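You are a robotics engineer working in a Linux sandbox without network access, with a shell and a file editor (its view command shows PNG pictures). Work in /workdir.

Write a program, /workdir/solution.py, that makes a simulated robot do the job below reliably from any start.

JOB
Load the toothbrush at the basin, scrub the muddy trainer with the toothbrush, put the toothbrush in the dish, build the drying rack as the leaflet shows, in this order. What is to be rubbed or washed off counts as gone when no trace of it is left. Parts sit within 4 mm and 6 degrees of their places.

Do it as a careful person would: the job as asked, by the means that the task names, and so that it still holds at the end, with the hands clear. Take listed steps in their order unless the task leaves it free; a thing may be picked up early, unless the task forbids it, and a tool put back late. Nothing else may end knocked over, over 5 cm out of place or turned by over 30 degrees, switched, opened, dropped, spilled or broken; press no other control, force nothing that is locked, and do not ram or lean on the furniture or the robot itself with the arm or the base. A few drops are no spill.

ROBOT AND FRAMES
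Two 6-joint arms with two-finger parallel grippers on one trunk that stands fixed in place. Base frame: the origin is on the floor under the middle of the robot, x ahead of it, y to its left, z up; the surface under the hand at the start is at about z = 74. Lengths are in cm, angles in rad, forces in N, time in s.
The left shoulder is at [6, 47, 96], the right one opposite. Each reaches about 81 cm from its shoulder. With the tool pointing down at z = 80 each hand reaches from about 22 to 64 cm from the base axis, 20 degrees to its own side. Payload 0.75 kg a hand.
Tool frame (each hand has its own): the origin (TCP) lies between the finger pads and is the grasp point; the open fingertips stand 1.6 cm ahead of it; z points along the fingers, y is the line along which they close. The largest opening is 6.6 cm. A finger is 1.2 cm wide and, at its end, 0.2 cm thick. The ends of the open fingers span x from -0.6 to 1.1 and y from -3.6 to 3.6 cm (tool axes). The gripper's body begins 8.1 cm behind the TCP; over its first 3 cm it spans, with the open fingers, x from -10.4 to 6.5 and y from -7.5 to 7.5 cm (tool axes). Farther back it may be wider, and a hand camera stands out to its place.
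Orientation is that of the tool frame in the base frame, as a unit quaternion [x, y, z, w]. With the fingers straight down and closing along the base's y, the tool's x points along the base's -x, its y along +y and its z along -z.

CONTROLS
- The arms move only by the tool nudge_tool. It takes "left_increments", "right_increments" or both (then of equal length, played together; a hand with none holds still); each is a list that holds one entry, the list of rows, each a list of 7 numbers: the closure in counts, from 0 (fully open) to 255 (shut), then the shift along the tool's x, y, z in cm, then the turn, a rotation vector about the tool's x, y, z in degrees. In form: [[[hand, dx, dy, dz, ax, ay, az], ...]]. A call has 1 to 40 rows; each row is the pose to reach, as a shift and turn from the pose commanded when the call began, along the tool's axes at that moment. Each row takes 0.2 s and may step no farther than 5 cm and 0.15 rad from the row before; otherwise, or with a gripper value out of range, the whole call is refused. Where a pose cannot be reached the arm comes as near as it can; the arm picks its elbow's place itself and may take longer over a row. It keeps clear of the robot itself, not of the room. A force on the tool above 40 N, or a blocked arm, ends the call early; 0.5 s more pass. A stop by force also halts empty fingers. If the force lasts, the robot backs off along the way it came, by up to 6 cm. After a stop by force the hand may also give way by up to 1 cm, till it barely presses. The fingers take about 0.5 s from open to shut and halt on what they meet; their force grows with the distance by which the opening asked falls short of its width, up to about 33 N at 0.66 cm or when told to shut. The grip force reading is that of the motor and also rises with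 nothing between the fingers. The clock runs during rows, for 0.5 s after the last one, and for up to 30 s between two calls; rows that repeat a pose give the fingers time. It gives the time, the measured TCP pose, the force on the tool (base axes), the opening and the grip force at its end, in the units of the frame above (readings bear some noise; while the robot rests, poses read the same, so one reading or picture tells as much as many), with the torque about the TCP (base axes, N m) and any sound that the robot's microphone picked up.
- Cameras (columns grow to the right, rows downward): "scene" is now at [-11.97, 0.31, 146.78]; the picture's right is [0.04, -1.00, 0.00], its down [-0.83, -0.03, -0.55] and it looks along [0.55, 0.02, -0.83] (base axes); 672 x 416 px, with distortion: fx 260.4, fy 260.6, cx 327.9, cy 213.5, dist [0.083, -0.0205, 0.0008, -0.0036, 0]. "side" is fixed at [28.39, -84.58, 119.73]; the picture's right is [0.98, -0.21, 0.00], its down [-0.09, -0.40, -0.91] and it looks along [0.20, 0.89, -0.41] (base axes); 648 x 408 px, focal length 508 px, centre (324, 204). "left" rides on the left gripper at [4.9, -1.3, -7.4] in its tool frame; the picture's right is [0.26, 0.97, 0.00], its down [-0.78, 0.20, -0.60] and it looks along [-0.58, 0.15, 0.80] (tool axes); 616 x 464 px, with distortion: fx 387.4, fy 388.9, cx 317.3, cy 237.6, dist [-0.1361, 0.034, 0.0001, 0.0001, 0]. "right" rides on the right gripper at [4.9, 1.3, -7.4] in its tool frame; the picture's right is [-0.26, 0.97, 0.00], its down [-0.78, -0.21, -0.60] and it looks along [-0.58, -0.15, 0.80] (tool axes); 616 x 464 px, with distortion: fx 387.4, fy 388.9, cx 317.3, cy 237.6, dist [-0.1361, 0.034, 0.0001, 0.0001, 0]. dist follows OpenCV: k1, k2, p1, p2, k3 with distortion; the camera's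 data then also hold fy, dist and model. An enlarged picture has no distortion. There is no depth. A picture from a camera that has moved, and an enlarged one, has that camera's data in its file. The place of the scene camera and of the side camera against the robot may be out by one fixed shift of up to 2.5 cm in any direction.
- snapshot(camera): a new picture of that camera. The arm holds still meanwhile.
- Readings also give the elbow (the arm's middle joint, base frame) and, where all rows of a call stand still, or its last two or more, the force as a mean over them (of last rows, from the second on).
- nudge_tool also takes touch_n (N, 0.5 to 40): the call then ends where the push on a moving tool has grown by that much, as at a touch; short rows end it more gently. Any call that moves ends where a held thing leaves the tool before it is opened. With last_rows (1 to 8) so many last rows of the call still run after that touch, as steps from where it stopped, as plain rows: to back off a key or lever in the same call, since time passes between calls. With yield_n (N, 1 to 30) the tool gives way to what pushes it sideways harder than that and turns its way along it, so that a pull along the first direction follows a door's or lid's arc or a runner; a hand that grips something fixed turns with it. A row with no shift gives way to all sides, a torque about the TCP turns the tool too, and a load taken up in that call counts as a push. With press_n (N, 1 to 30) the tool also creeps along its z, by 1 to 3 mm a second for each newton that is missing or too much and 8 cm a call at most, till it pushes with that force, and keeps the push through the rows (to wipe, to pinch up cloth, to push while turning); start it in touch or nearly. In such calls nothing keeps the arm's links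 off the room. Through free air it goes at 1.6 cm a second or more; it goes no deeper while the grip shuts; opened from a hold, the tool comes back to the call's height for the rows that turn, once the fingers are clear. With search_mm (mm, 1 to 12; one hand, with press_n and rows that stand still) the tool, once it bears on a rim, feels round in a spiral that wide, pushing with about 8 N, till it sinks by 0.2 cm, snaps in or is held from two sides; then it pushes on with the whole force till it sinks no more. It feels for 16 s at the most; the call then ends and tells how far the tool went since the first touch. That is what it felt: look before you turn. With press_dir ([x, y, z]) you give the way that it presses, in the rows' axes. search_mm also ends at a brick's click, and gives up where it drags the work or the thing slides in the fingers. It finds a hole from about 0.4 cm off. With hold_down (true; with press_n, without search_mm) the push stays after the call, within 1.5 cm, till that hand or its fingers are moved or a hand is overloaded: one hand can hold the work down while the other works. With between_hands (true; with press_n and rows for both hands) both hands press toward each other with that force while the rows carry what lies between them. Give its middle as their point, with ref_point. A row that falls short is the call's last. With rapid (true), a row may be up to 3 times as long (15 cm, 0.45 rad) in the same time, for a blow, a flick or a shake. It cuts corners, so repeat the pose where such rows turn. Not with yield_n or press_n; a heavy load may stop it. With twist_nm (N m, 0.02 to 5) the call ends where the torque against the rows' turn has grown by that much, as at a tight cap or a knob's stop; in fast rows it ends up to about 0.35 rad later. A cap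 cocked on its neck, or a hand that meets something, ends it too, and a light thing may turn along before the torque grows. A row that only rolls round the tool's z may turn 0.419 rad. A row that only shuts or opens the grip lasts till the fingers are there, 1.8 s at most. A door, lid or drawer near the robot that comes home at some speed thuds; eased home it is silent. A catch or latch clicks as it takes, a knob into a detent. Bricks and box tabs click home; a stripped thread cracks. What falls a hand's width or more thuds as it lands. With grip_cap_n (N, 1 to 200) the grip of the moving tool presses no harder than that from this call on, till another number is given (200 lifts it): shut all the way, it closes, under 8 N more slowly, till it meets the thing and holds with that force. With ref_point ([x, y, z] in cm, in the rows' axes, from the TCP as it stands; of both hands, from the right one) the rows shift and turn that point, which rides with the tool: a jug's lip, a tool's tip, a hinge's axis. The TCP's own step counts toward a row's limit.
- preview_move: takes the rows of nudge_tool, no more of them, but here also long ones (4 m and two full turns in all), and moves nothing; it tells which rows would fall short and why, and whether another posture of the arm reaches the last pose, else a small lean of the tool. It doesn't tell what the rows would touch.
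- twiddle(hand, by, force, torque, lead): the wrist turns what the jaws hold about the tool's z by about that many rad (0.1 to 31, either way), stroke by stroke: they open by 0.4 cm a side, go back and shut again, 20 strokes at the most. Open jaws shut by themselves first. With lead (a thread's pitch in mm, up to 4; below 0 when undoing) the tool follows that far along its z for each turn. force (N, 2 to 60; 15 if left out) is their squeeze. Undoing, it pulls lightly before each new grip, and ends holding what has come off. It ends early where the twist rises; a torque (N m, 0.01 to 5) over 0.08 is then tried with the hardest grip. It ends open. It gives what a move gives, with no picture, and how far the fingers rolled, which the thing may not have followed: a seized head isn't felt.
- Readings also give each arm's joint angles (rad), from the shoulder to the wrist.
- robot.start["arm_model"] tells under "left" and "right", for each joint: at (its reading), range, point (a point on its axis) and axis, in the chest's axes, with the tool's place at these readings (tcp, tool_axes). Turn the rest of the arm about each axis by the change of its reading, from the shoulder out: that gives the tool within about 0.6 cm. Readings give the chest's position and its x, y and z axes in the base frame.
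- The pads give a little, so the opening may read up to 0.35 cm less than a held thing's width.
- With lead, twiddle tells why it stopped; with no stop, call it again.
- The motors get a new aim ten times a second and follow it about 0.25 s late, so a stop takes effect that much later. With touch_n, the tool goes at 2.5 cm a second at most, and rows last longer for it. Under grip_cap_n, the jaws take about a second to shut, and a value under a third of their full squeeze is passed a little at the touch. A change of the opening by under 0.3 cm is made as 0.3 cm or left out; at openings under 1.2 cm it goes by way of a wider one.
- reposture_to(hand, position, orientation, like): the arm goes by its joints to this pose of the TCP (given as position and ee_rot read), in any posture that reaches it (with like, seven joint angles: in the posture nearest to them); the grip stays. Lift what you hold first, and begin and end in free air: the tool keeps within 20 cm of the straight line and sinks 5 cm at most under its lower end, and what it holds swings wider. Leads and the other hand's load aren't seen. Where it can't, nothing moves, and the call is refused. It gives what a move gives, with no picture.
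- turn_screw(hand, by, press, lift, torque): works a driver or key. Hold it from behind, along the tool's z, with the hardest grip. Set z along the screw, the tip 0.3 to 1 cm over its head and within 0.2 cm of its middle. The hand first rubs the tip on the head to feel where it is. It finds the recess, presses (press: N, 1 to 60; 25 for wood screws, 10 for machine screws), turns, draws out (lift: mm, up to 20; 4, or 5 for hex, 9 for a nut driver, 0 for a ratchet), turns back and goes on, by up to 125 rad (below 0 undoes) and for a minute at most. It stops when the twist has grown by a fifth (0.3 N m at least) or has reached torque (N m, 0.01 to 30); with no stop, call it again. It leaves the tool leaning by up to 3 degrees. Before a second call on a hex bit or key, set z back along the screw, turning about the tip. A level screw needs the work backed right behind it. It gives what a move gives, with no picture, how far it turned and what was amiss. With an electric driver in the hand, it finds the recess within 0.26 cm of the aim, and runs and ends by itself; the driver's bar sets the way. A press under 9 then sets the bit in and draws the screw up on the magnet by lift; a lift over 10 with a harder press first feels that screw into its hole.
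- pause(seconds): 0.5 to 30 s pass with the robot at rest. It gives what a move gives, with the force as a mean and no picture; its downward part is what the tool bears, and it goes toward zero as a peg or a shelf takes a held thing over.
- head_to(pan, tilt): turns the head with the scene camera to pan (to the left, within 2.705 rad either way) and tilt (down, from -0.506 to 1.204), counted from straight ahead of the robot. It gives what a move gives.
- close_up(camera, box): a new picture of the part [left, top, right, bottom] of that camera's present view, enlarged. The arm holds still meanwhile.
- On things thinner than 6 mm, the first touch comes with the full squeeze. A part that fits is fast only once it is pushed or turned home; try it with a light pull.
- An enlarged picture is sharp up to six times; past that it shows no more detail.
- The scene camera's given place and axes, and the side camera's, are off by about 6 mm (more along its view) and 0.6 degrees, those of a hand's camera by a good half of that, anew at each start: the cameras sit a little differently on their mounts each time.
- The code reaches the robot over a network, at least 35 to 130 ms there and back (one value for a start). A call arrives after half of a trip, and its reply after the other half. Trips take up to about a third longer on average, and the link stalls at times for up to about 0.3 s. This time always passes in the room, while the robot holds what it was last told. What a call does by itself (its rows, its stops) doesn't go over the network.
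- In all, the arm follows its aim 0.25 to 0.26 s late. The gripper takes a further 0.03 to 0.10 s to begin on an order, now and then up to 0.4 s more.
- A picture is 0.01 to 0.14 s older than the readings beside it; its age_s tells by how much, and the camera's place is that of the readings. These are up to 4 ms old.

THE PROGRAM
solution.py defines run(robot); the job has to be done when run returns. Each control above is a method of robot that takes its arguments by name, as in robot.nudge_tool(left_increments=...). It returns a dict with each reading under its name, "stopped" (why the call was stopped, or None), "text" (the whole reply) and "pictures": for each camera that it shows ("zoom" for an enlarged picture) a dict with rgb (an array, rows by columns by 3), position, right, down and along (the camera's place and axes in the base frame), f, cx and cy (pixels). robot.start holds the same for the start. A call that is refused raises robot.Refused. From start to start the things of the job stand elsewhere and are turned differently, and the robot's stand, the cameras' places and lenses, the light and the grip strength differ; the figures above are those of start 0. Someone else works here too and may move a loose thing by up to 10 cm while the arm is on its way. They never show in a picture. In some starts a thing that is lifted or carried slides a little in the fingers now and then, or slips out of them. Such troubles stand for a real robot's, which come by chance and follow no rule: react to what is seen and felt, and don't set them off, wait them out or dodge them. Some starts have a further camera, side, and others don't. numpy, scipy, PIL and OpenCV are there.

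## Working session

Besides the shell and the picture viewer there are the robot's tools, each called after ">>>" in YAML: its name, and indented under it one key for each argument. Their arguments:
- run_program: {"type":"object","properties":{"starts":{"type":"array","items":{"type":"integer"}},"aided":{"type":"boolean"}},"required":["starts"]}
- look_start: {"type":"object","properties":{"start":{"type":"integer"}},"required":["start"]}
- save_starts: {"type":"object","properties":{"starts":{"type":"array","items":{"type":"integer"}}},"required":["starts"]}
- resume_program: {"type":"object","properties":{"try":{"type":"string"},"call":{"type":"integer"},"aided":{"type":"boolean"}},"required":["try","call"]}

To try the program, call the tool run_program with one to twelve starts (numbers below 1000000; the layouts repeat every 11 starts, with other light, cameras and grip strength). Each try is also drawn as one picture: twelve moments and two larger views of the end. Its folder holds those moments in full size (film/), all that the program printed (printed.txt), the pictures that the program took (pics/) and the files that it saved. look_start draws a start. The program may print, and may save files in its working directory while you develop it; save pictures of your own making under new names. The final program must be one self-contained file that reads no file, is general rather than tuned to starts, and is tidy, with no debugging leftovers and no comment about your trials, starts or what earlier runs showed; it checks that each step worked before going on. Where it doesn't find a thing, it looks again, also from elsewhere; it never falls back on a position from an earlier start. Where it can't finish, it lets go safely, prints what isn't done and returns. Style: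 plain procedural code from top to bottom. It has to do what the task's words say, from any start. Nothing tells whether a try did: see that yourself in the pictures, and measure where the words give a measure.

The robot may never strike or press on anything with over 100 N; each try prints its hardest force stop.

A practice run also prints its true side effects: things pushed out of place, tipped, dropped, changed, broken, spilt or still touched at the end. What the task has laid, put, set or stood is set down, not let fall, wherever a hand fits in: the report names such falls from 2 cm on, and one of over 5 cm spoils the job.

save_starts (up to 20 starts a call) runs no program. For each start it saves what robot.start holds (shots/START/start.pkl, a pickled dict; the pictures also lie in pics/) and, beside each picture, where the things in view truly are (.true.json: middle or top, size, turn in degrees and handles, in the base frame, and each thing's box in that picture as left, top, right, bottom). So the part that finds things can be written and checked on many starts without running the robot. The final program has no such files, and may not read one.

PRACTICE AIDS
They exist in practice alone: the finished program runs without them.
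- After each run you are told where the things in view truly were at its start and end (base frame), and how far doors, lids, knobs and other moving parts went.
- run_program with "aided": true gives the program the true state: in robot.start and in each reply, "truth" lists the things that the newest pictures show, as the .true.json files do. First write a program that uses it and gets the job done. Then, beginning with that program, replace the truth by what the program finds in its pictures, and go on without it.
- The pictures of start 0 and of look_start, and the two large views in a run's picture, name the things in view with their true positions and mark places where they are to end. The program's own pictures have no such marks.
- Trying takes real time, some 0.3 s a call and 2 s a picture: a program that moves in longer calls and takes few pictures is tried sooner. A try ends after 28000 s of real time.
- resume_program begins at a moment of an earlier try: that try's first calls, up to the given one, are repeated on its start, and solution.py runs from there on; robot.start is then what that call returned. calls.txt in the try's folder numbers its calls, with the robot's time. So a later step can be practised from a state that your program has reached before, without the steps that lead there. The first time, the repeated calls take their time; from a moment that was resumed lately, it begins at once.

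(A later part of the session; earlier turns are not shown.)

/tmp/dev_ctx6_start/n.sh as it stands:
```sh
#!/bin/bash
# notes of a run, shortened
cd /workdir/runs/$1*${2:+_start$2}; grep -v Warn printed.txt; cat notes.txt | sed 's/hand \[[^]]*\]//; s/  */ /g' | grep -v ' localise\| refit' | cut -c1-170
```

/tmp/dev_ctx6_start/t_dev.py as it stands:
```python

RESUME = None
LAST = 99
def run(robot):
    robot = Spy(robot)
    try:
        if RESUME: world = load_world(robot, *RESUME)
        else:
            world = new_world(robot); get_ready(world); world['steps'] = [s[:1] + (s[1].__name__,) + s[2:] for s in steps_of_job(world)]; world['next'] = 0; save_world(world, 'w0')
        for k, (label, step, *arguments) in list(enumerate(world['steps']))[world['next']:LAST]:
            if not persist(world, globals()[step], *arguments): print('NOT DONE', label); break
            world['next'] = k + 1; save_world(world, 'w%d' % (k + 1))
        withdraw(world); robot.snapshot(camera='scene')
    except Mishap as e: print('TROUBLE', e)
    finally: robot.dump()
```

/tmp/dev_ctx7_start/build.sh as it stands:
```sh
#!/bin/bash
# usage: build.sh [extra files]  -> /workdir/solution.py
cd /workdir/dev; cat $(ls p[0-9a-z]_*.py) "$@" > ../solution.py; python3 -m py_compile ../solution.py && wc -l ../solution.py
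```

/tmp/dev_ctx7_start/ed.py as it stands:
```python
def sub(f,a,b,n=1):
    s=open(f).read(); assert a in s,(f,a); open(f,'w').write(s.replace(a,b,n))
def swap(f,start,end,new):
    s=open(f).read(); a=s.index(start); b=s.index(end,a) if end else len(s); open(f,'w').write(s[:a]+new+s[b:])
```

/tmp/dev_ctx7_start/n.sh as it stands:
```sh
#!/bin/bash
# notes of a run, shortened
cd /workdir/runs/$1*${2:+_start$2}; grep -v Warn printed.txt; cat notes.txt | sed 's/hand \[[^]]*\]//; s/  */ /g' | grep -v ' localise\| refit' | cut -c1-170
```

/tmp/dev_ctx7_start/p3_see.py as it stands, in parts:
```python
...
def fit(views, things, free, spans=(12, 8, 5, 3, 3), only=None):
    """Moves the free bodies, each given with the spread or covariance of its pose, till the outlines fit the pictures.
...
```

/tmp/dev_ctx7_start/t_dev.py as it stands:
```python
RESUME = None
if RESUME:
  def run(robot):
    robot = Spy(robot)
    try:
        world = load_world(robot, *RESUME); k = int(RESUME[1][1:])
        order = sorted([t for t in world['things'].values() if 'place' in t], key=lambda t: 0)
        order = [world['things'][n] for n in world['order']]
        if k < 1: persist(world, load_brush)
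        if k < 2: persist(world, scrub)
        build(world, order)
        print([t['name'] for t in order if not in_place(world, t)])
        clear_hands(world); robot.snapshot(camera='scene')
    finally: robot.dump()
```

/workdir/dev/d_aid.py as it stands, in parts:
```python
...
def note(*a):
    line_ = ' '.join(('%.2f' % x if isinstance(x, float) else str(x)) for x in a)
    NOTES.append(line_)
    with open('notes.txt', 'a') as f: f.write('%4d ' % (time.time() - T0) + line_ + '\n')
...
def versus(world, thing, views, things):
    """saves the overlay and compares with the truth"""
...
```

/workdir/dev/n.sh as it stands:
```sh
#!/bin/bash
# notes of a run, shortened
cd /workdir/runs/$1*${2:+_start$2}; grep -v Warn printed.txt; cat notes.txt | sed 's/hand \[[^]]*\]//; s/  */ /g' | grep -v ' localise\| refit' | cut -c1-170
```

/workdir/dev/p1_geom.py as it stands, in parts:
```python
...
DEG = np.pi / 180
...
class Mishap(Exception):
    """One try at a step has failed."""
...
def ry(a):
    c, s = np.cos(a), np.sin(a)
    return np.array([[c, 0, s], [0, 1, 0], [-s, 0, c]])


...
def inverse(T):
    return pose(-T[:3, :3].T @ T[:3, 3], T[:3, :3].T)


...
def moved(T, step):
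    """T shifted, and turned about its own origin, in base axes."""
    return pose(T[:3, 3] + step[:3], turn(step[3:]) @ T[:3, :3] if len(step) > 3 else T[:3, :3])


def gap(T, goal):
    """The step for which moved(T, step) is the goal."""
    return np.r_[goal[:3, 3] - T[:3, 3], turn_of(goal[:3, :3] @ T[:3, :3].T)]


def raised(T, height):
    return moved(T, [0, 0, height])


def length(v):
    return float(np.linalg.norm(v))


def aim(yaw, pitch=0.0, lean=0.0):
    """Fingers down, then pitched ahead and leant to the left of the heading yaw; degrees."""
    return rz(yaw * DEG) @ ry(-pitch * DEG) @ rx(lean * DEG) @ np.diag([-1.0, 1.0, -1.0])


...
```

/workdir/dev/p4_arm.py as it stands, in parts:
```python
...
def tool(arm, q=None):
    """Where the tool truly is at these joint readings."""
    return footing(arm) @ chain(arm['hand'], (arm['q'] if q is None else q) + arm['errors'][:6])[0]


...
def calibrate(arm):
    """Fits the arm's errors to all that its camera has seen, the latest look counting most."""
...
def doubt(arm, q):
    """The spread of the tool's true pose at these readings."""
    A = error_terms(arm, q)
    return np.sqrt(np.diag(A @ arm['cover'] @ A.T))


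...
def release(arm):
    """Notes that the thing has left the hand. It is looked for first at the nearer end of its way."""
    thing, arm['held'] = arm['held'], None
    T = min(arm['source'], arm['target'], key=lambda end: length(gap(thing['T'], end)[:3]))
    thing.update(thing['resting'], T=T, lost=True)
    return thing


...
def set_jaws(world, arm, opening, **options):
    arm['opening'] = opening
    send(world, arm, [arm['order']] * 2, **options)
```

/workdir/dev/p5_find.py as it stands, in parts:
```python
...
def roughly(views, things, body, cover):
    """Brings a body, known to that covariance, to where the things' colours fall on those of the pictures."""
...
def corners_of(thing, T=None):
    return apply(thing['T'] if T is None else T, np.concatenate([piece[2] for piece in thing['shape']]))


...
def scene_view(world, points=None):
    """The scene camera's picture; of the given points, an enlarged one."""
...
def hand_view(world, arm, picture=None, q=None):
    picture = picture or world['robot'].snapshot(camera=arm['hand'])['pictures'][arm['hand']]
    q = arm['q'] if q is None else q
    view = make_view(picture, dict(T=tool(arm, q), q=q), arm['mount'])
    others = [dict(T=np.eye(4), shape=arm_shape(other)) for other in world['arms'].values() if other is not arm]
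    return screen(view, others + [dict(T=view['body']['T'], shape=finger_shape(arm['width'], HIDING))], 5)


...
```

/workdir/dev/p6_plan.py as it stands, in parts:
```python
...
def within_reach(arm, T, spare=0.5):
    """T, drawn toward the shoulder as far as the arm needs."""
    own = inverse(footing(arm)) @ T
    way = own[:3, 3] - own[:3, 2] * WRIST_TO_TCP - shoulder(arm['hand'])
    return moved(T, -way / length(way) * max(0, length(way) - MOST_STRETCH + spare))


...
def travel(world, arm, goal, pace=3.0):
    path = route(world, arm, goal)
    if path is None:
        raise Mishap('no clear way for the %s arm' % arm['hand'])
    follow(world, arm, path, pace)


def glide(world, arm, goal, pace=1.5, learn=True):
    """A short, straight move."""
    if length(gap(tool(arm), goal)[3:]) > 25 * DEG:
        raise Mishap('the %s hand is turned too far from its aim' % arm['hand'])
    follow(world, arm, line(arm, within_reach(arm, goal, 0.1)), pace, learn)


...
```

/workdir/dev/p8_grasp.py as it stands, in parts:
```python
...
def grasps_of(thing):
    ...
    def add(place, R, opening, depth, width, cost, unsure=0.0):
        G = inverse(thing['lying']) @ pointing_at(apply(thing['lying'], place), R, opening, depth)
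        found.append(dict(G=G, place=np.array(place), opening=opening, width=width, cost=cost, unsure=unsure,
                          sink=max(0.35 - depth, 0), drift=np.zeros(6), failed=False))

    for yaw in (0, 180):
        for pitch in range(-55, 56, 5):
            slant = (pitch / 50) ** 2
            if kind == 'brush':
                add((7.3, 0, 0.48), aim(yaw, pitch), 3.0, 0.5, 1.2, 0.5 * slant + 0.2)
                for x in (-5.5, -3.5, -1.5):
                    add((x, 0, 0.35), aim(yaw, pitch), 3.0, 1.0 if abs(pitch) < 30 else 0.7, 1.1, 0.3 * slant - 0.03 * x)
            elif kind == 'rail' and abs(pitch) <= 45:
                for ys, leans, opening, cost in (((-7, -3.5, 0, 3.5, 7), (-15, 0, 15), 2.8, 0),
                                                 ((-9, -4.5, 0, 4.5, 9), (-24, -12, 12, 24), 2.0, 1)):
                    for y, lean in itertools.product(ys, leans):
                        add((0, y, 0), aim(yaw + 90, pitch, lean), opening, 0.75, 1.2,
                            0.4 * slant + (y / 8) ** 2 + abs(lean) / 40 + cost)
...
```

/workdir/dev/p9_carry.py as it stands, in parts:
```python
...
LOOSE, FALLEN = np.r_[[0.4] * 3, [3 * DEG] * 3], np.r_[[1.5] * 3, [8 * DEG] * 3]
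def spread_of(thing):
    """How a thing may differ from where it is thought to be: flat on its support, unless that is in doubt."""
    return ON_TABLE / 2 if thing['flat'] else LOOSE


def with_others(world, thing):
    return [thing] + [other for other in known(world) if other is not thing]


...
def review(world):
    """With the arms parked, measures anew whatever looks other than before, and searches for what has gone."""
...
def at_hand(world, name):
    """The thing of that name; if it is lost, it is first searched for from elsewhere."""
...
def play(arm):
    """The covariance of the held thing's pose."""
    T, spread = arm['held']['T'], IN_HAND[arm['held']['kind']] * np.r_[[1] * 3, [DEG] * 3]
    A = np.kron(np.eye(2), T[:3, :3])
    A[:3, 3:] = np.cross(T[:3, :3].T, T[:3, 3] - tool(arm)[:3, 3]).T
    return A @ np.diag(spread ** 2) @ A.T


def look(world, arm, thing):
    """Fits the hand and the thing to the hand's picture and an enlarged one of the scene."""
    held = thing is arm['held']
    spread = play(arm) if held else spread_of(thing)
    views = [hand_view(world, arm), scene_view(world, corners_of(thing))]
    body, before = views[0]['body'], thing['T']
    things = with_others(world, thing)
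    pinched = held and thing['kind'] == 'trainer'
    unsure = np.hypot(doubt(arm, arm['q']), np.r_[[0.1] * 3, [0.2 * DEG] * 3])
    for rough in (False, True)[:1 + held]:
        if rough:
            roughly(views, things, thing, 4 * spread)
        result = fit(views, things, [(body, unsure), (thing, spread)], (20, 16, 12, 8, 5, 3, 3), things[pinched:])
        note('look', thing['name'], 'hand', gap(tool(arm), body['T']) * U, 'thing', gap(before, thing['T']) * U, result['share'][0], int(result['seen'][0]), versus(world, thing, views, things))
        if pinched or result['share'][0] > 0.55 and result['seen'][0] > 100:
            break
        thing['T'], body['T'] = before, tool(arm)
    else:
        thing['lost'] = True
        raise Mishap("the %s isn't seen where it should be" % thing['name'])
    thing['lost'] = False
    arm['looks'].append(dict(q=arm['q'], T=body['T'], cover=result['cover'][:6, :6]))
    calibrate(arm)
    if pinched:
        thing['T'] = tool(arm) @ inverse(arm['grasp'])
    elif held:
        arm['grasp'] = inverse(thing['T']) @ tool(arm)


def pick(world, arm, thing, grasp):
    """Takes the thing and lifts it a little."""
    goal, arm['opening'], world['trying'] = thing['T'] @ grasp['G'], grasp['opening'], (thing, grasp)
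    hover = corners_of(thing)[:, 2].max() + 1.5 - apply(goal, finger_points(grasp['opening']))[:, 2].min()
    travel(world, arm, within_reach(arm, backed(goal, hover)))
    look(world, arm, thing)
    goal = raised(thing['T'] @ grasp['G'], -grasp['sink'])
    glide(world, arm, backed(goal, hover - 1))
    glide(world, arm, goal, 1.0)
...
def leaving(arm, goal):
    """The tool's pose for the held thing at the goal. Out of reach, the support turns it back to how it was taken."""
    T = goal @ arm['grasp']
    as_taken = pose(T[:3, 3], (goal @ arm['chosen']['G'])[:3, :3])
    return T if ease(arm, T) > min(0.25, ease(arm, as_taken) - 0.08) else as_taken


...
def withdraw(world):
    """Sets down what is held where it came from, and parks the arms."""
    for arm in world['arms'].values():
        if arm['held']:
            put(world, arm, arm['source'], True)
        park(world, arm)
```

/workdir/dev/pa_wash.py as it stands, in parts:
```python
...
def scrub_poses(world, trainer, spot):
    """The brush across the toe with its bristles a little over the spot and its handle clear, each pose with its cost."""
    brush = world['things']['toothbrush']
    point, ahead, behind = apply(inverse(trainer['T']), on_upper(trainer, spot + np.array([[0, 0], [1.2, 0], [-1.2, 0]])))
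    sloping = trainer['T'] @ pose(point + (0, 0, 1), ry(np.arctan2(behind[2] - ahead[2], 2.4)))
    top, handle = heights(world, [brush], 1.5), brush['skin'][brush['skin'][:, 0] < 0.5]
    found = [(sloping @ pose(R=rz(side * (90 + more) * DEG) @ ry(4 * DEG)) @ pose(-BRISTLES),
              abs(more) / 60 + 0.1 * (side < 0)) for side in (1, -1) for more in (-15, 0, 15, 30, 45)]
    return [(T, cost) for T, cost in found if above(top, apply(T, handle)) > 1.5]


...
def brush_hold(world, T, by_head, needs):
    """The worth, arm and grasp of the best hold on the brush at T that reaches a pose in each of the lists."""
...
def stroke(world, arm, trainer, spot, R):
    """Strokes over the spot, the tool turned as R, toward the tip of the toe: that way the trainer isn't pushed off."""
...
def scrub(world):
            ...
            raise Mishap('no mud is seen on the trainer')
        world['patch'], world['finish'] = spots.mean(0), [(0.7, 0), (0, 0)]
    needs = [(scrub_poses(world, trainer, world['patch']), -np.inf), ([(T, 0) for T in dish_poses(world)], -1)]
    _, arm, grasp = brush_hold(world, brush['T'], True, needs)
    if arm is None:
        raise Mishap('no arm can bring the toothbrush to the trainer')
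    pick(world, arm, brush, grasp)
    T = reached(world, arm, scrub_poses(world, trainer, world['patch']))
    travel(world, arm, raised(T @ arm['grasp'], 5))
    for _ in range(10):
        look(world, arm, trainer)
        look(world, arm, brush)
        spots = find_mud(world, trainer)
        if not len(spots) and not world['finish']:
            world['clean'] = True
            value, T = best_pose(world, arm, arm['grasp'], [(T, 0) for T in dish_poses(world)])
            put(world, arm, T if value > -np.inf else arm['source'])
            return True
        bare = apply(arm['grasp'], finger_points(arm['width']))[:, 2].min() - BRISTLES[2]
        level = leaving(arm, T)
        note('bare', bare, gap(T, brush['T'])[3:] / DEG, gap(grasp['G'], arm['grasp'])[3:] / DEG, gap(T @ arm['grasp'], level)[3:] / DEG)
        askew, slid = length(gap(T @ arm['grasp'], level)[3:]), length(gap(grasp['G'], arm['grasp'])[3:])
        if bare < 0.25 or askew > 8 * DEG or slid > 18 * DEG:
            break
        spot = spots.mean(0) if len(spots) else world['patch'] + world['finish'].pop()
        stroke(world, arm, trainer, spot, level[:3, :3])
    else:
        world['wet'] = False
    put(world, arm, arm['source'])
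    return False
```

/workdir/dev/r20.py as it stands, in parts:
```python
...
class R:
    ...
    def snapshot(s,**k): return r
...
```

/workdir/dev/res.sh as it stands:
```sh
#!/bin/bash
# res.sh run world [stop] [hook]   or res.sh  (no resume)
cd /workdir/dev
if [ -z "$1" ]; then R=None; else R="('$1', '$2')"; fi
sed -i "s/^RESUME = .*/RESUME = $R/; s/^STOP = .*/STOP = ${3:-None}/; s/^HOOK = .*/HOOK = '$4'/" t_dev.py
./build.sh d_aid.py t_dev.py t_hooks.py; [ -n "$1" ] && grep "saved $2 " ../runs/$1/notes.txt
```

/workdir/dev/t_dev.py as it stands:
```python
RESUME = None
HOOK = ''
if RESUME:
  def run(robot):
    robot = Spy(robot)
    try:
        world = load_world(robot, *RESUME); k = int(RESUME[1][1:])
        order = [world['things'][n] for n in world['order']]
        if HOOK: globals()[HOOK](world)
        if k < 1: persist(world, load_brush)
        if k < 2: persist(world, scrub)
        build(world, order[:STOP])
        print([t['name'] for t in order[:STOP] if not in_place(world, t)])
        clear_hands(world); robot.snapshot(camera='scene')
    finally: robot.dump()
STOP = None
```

```bash
cd /workdir/dev; grep -h -B2 -A3 "look frame.* 0\.60 " ../runs/034*/notes.txt | sed 's/hand \[[^]]*\]//; s/  */ /g' | cut -c1-150; python3 - <<'E'
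from ed import *
swap('p9_carry.py','def look(world','def pick(','''def look(world, arm, thing):
    """Fits the hand and the thing to the hand's picture and an enlarged one of the scene.

    Where that fits badly, the thing is sought more widely, and may be aslant; that has to fit clearly better.
    """
    held = thing is arm['held']
    views = [hand_view(world, arm), scene_view(world, corners_of(thing))]
    body, before, things, trials = views[0]['body'], thing['T'], with_others(world, thing), []
    pinched = held and thing['kind'] == 'trainer'
    unsure = np.hypot(doubt(arm, arm['q']), np.r_[[0.1] * 3, [0.2 * DEG] * 3])
    for wide in (False, True):
        spread = play(arm) if held else np.diag((FALLEN / 2 if wide else spread_of(thing)) ** 2)
        if wide:
            roughly(views, things, thing, 4 * spread)
        result = fit(views, things, [(body, unsure), (thing, spread)], (20, 16, 12, 8, 5, 3, 3), things[pinched:])
        note('look', thing['name'], 'hand', gap(tool(arm), body['T']) * U, 'thing', gap(before, thing['T']) * U, result['share'][0], int(result['seen'][0]), versus(world, thing, views, things))
        share = 1 if pinched else result['share'][0] * (result['seen'][0] > 100) - 0.15 * wide
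        trials.append((share, wide, thing['T'], dict(q=arm['q'], T=body['T'], cover=result['cover'][:6, :6])))
        thing['T'], body['T'] = before, tool(arm)
        if share > 0.8:
            break
    share, wide, T, seen_from = max(trials, key=lambda trial: trial[0])
    thing['lost'] = share < 0.55
    if thing['lost']:
        raise Mishap("the %s isn't seen where it should be" % thing['name'])
    arm['looks'].append(seen_from)
    calibrate(arm)
    thing['T'] = tool(arm) @ inverse(arm['grasp']) if pinched else T
    thing['flat'] &= held or not wide
    if held:
        arm['grasp'] = inverse(thing['T']) @ tool(arm)


''')
sub('p8_grasp.py', "add((7.3, 0, 0.48), aim(yaw, pitch), 3.0, 0.5, 1.2, 0.5 * slant + 0.2)", "add((7.3 if yaw else 7.8, 0, 0.48), aim(yaw, pitch), 3.0, 0.45, 1.2, 0.5 * slant + 0.2)")
sub('pa_wash.py', """    travel(world, arm, raised(T @ arm['grasp'], 5))
""", """    over = T @ arm['grasp']
    travel(world, arm, raised(over, 5))
""")
swap('pa_wash.py', "        level = leaving(arm, T)\n", "    else:\n        world['wet'] = False", """        note('bare', bare, gap(T, brush['T'])[3:] / DEG, gap(grasp['G'], arm['grasp'])[3:] / DEG)
        if bare < 0.25 or length(gap(grasp['G'], arm['grasp'])[3:]) > 10 * DEG:
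            break
        stroke(world, arm, trainer, spots.mean(0) if len(spots) else world['patch'] + world['finish'].pop(), over[:3, :3])
""")
sub('pa_wash.py', "ry(4 * DEG)", "ry(2 * DEG)")
E
sed -n '/^def scrub(/,$p' pa_wash.py
```

```text
 487 at grasp [ 0.03 -0.03 -0.11 0.3 -0.28 0.1 ]
 488 width 2.58 [-0.03 -0.04 -0.13 0.15 -0.05 -0.09]
 491 look frame2 thing [-0.36 0.17 -0.85 -2.5 2.12 1.63] 0.60 2516 #243 err [-0.1 -0.05 0.45] yaw 7.2/82.0 tilt 87.7/87
 495 look frame2 thing [ 0.32 -0.34 -2.2 -5.95 5.05 -1.67] 0.95 2703 #246 err [-0.14 -0.07 -0.03] yaw -1.8/51.0 tilt 83.7/84
 501 down [-0.11 0.03 -0.03 -0.03 0.05 0.34] 0.00
 507 measure frame2 [ 0.15 -0.08 0. -0. -0. -0.5 ] 0.92 2057 #256 err [-0.18 -0.13 0. ] yaw -0.5/90.0 tilt 90.0/90
def scrub(world):
    """Takes the wet brush by its head, where it can press, and scrubs till no mud is left, and then a little more."""
    brush, trainer = at_hand(world, 'toothbrush'), at_hand(world, 'right trainer')
    if world.get('clean'):
        return True
    if not world['wet']:
        load_brush(world)
        return False
    if 'patch' not in world:
        spots = find_mud(world, trainer)
        if not len(spots):
            raise Mishap('no mud is seen on the trainer')
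        world['patch'], world['finish'] = spots.mean(0), [(0.7, 0), (0, 0)]
    needs = [(scrub_poses(world, trainer, world['patch']), -np.inf), ([(T, 0) for T in dish_poses(world)], -1)]
    _, arm, grasp = brush_hold(world, brush['T'], True, needs)
    if arm is None:
        raise Mishap('no arm can bring the toothbrush to the trainer')
    pick(world, arm, brush, grasp)
    T = reached(world, arm, scrub_poses(world, trainer, world['patch']))
    over = T @ arm['grasp']
    travel(world, arm, raised(over, 5))
    for _ in range(10):
        look(world, arm, trainer)
        look(world, arm, brush)
        spots = find_mud(world, trainer)
        if not len(spots) and not world['finish']:
            world['clean'] = True
            value, T = best_pose(world, arm, arm['grasp'], [(T, 0) for T in dish_poses(world)])
            put(world, arm, T if value > -np.inf else arm['source'])
            return True
        bare = apply(arm['grasp'], finger_points(arm['width']))[:, 2].min() - BRISTLES[2]
        note('bare', bare, gap(T, brush['T'])[3:] / DEG, gap(grasp['G'], arm['grasp'])[3:] / DEG)
        if bare < 0.25 or length(gap(grasp['G'], arm['grasp'])[3:]) > 10 * DEG:
            break
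        stroke(world, arm, trainer, spots.mean(0) if len(spots) else world['patch'] + world['finish'].pop(), over[:3, :3])
    else:
        world['wet'] = False
    put(world, arm, arm['source'])
    return False
```

```bash
cd /workdir/dev; cat >> t_hooks.py <<'E'
def brush_truth(world):
    r = world['robot'].snapshot(camera='scene')
    return [(t['centre'], t.get('yaw'), t.get('tilt')) for t in r['truth'] if t['name'] in ('toothbrush', 'brush rest') and 'centre' in t]
def drop_brush(world):
    rng = np.random.default_rng(5); brush = world['things']['toothbrush']
    for k in range(6):
        try:
            withdraw(world); review(world)
            at_hand(world, 'toothbrush')
            _, arm, grasp = brush_hold(world, brush['T'], k % 2 == 1, [])
            pick(world, arm, brush, grasp)
            glide(world, arm, within_reach(arm, moved(tool(arm), [*rng.uniform(-3, 1, 2), rng.uniform(3, 7), *rng.normal(0, 4 * DEG, 3)])), 2.0)
            note('DROP from', brush['T'][:3, 3])
            set_jaws(world, arm, 2.5); release(arm); withdraw(world)
            note('LANDED', brush_truth(world))
        except Mishap as m:
            note('MISHAP', m)
            if 'not found' in str(m): break
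    raise SystemExit
E
sed -i 's/    finally: robot.dump()/    except SystemExit: pass\n    finally: robot.dump()/' t_dev.py; ./res.sh 034_start29 w0 0 drop_brush
```

```text
2100 ../solution.py
  81 saved w0 after call 43
```

>>> resume_program:
  try: "034_start29"
  call: 43
  aided: true

```text
start 29: the program ran to its end; ended at 175 s after 90 calls; force stops 0; side effects: green toothbrush was dropped, not set down; picture: runs/035_start29/film.png
truly, at the start (base frame, cm): toothbrush middle [55.1, 45.2, 76.0], turned 5.0 degrees; basin middle [72.6, 29.4, 77.0], turned -94.0 degrees; muddy trainer middle [34.4, 22.2, 79.3], turned -2.0 degrees; dish top [31.3, 47.2, 74.4], turned -93.0 degrees; rack tray middle [34.7, 0.0, 75.4], turned -91.0 degrees; side frame middle [60.6, 8.0, 74.6], turned 101.0 degrees; cross rail middle [36.2, -18.5, 74.9], turned 0.0 degrees; side frame middle [61.5, -16.6, 74.6], turned 86.0 degrees; cross rail middle [35.4, -23.5, 74.9], turned 0.0 degrees; washed trainer middle [40.3, 35.0, 79.3], turned -5.0 degrees; left washed insole middle [29.8, -31.4, 75.8], turned -11.0 degrees; right washed insole middle [27.6, -43.0, 75.8], turned -11.0 degrees; brush rest middle [53.2, 45.0, 75.1], turned -85.0 degrees; dish middle [31.3, 47.2, 74.8], turned -93.0 degrees; insole ball middle [38.7, -33.3, 75.8], turned to -0.0 degrees (shut -50.0, open 65.0); insole toe middle [43.8, -34.7, 75.8], turned to 0.0 degrees (shut -50.0, open 65.0)
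truly, at the end (base frame, cm): toothbrush middle [49.0, 40.4, 74.8], turned -5.0 degrees; basin middle [72.6, 29.4, 77.0], turned -94.0 degrees; muddy trainer middle [34.4, 22.2, 79.3], turned -2.0 degrees; dish top [31.3, 47.2, 74.4], turned -93.0 degrees; rack tray middle [34.7, 0.0, 75.4], turned -91.0 degrees; side frame middle [60.6, 8.0, 74.6], turned 101.0 degrees; cross rail middle [36.2, -18.5, 74.9], turned 0.0 degrees; side frame middle [61.5, -16.6, 74.6], turned 86.0 degrees; cross rail middle [35.4, -23.5, 74.9], turned 0.0 degrees; washed trainer middle [40.3, 35.0, 79.3], turned -5.0 degrees; left washed insole middle [29.8, -31.4, 75.8], turned -11.0 degrees; right washed insole middle [27.6, -43.0, 75.8], turned -11.0 degrees; dish middle [31.3, 47.2, 74.8], turned -93.0 degrees; insole ball middle [36.5, -44.6, 75.8], turned to -0.0 degrees (shut -50.0, open 65.0); insole toe middle [41.7, -45.3, 75.8], turned to 0.0 degrees (shut -50.0, open 65.0); insole rest middle [35.1, -38.5, 74.8], turned -101.0 degrees
truly, parts that move: insole ball turns from -50 (shut) to 65 (open) degrees: -0 at the start, -0 to -0 on the way, -0 at the end; insole toe turns from -50 (shut) to 65 (open) degrees: 0 at the start, 0 to 0 on the way, 0 at the end; insole ball turns from -50 (shut) to 65 (open) degrees: -0 at the start, -0 to -0 on the way, -0 at the end; insole ball turns from -50 (shut) to 65 (open) degrees: -0 at the start, -0 to -0 on the way, -0 at the end; insole toe turns from -50 (shut) to 65 (open) degrees: 0 at the start, 0 to 0 on the way, 0 at the end; insole toe turns from -50 (shut) to 65 (open) degrees: 0 at the start, 0 to 0 on the way, 0 at the end
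```

```bash
cd /workdir/dev; ./n.sh 035 29 | cut -c1-150 | tail -60
```

```text
 34 look toothbrush thing [-0.06 -0.02 0. 0. -0. -0.2 ] 0.99 1204 #47 err [0.01 0. 0.03] yaw 4.5/5.0 tilt 0.0/180
 37 at grasp [-0.02 0.03 -0.03 0.14 0.08 0.03]
 38 width 1.08 [ 0.05 0.01 0.07 0.11 -0.14 0.11]
 42 look toothbrush thing [ 0.01 -0. -0.01 -0.02 -0.09 0.07] 0.99 1027 #55 err [-0.02 0.01 -0.01] yaw 4.8/5.0 tilt 0.2/180
 43 DROP from [55.17 45.99 82.87]
 47 LANDED [([54.5, 45.4, 76.0], 3.0, 180)]
 48 measure toothbrush [-0.55 0.19 -0. 0. 0. -1.34] 0.99 600 #62 err [ 0.07 -0.01 0.03] yaw 3.2/3.0 tilt 0.0/180
 53 look toothbrush thing [-0.04 0.01 0. 0. -0. -0.11] 0.98 1035 #65 err [ 0.03 -0.01 0.03] yaw 3.1/3.0 tilt 0.0/180
 58 at grasp [-0.03 0.01 0.09 -0.14 -0.18 0.11]
 59 width 1.15 [-0.03 0.06 0.04 -0.02 -0.21 0.04]
 62 look toothbrush thing [ 0.03 -0.07 0.03 -0. -0.16 0.09] 1.00 893 #79 err [ 0.05 0.01 -0.02] yaw 3.0/3.0 tilt 0.2/180
 64 DROP from [53.1 43.76 81.28]
 68 LANDED [([52.5, 43.0, 75.6], -8.0, 175)]
 69 measure toothbrush [-0.33 -1.44 -0. 0. -0. 1.89] 0.11 614 #86 err [1.7 0.95 0.43] yaw 4.9/-8.0 tilt 0.0/175
 71 search toothbrush True 0.59 [52.19 43.22 76.03]
 73 measure toothbrush [ 0.56 -0.2 -0. 0. 0. -0.66] 0.79 636 #88 err [ 0.19 -0.38 0.43] yaw -12.7/-8.0 tilt 0.0/175
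 77 look toothbrush thing [-0.65 0.39 -0. -0. 0. 3.38] 0.70 1254 #91 err [-0.46 0.01 0.43] yaw -9.3/-8.0 tilt 0.0/175
 78 look toothbrush thing [ -0.52 0.14 -0.16 -18.22 9.16 4.85] 0.92 1282 #91 err [-0.32 -0.24 0.27] yaw -8.7/-8.0 tilt 20.4/175
 82 at grasp [-0.05 -0.01 -0.04 -0.03 -0.05 -0.07]
 83 width 1.26 [-0.05 -0.04 -0.02 -0.2 0.06 -0.25]
 86 look toothbrush thing [ 0.2 -0.1 -0.19 0.05 -0.44 0.78] 0.91 1365 #99 err [-0.02 -0.18 0.07] yaw -8.1/-8.0 tilt 20.6/174
 88 DROP from [50.77 43.8 84.14]
 92 LANDED [([49.0, 40.4, 74.8], -5.0, 0)]
 93 measure toothbrush [ 0. 0. 0. 0. 0. -0.] 0.00 624 #106 err [3.18 2.36 1.07] yaw -8.7/-5.0 tilt 20.4/0
 94 measure left trainer [ 0. 0. 0. -0. -0. -0.01] 0.93 1003 #107 err [0. 0.02 0. ] yaw -5.1/-5.0 tilt 0.0/0
 96 search toothbrush True 0.19 [ 32.27 -22.58 76.03]
 98 measure toothbrush [-3.43 -0.09 -0. 0.01 0. -0.56] 0.62 590 #109 err [-20.2 -63.48 1.23] yaw -179.6/-5.0 tilt 0.0/0
 98 search toothbrush True 0.19 [ 37.62 -17.73 76.03]
 99 measure toothbrush [ 0.05 -0.01 0. -0. 0. 1.21] 0.67 655 #110 err [-11.38 -58.54 1.23] yaw -179.8/-5.0 tilt 0.0/0
 99 search toothbrush True 0.16 [47.77 40.33 74.73]
 100 measure toothbrush [-2.58 0.6 -0. -0. -0. -2.25] 0.36 248 #111 err [-3.85 0.12 -0.07] yaw -9.3/-5.0 tilt 0.0/0
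 118 measure toothbrush [-0.31 -2.33 -1.58 1.65 5.28 -0.06] 0.21 1417 #124 err [ 2.87 0.03 -0.51] yaw -8.7/-5.0 tilt 21.7/0
 123 search toothbrush True 0.38 [49.03 41.09 74.73]
 127 measure toothbrush [-0.39 -0.77 0. 0. 0. -7.13] 0.35 1003 #126 err [-0.41 -0.49 -0.07] yaw -12.1/-5.0 tilt 0.0/0
 127 search toothbrush True 0.37 [48.61 42.02 76.03]
 131 measure toothbrush [ -0.17 -2.54 0. -0. 0.01 -18.96] 0.14 1314 #127 err [-0.6 -1.33 1.23] yaw -23.0/-5.0 tilt 0.0/0
 131 search toothbrush True 0.19 [ 32.27 -22.58 76.03]
 135 measure toothbrush [-3.39 -0.1 -0. 0.01 0. -0.52] 0.61 588 #128 err [-20.16 -63.49 1.23] yaw -179.5/-5.0 tilt 0.0/0
 135 search toothbrush True 0.19 [ 37.62 -17.73 76.03]
 138 measure toothbrush [ 0.05 -0.01 -0. 0. 0. 1.26] 0.64 651 #129 err [-11.38 -58.54 1.23] yaw -179.7/-5.0 tilt 0.0/0
 138 search toothbrush True 0.16 [47.77 40.33 74.73]
 141 measure toothbrush [-1.78 0.69 -0. 0. 0. -4.74] 0.34 954 #130 err [-3.05 0.21 -0.07] yaw -11.7/-5.0 tilt 0.0/0
 147 search toothbrush False 0.32 [48.48 42.7 77.53]
 153 measure toothbrush [ 2.71 1.42 13.29 1.84 38.17 -16.18] 0.00 22 #131 err [ 2.15 3.31 16.02] yaw -24.6/-5.0 tilt 38.1/0
 153 search toothbrush False 0.20 [ 31.47 -22.09 77.53]
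 156 measure toothbrush [-6.12 0.52 -5.84 -4.29 4.92 -4.6 ] 0.00 357 #132 err [-23.69 -62.38 -3.11] yaw 176.2/-5.0 tilt 6.5/0
 156 search toothbrush False 0.19 [ 36.22 -17.34 77.53]
 159 measure toothbrush [ 9.03 0.07 9.23 -2.44 33.1 -5.3 ] 0.00 0 #133 err [ -3.8 -58.07 11.96] yaw 172.0/-5.0 tilt 33.2/0
 159 MISHAP the toothbrush is not found
```

```bash
cd /workdir/dev; ./res.sh
```

```text
2100 ../solution.py
```

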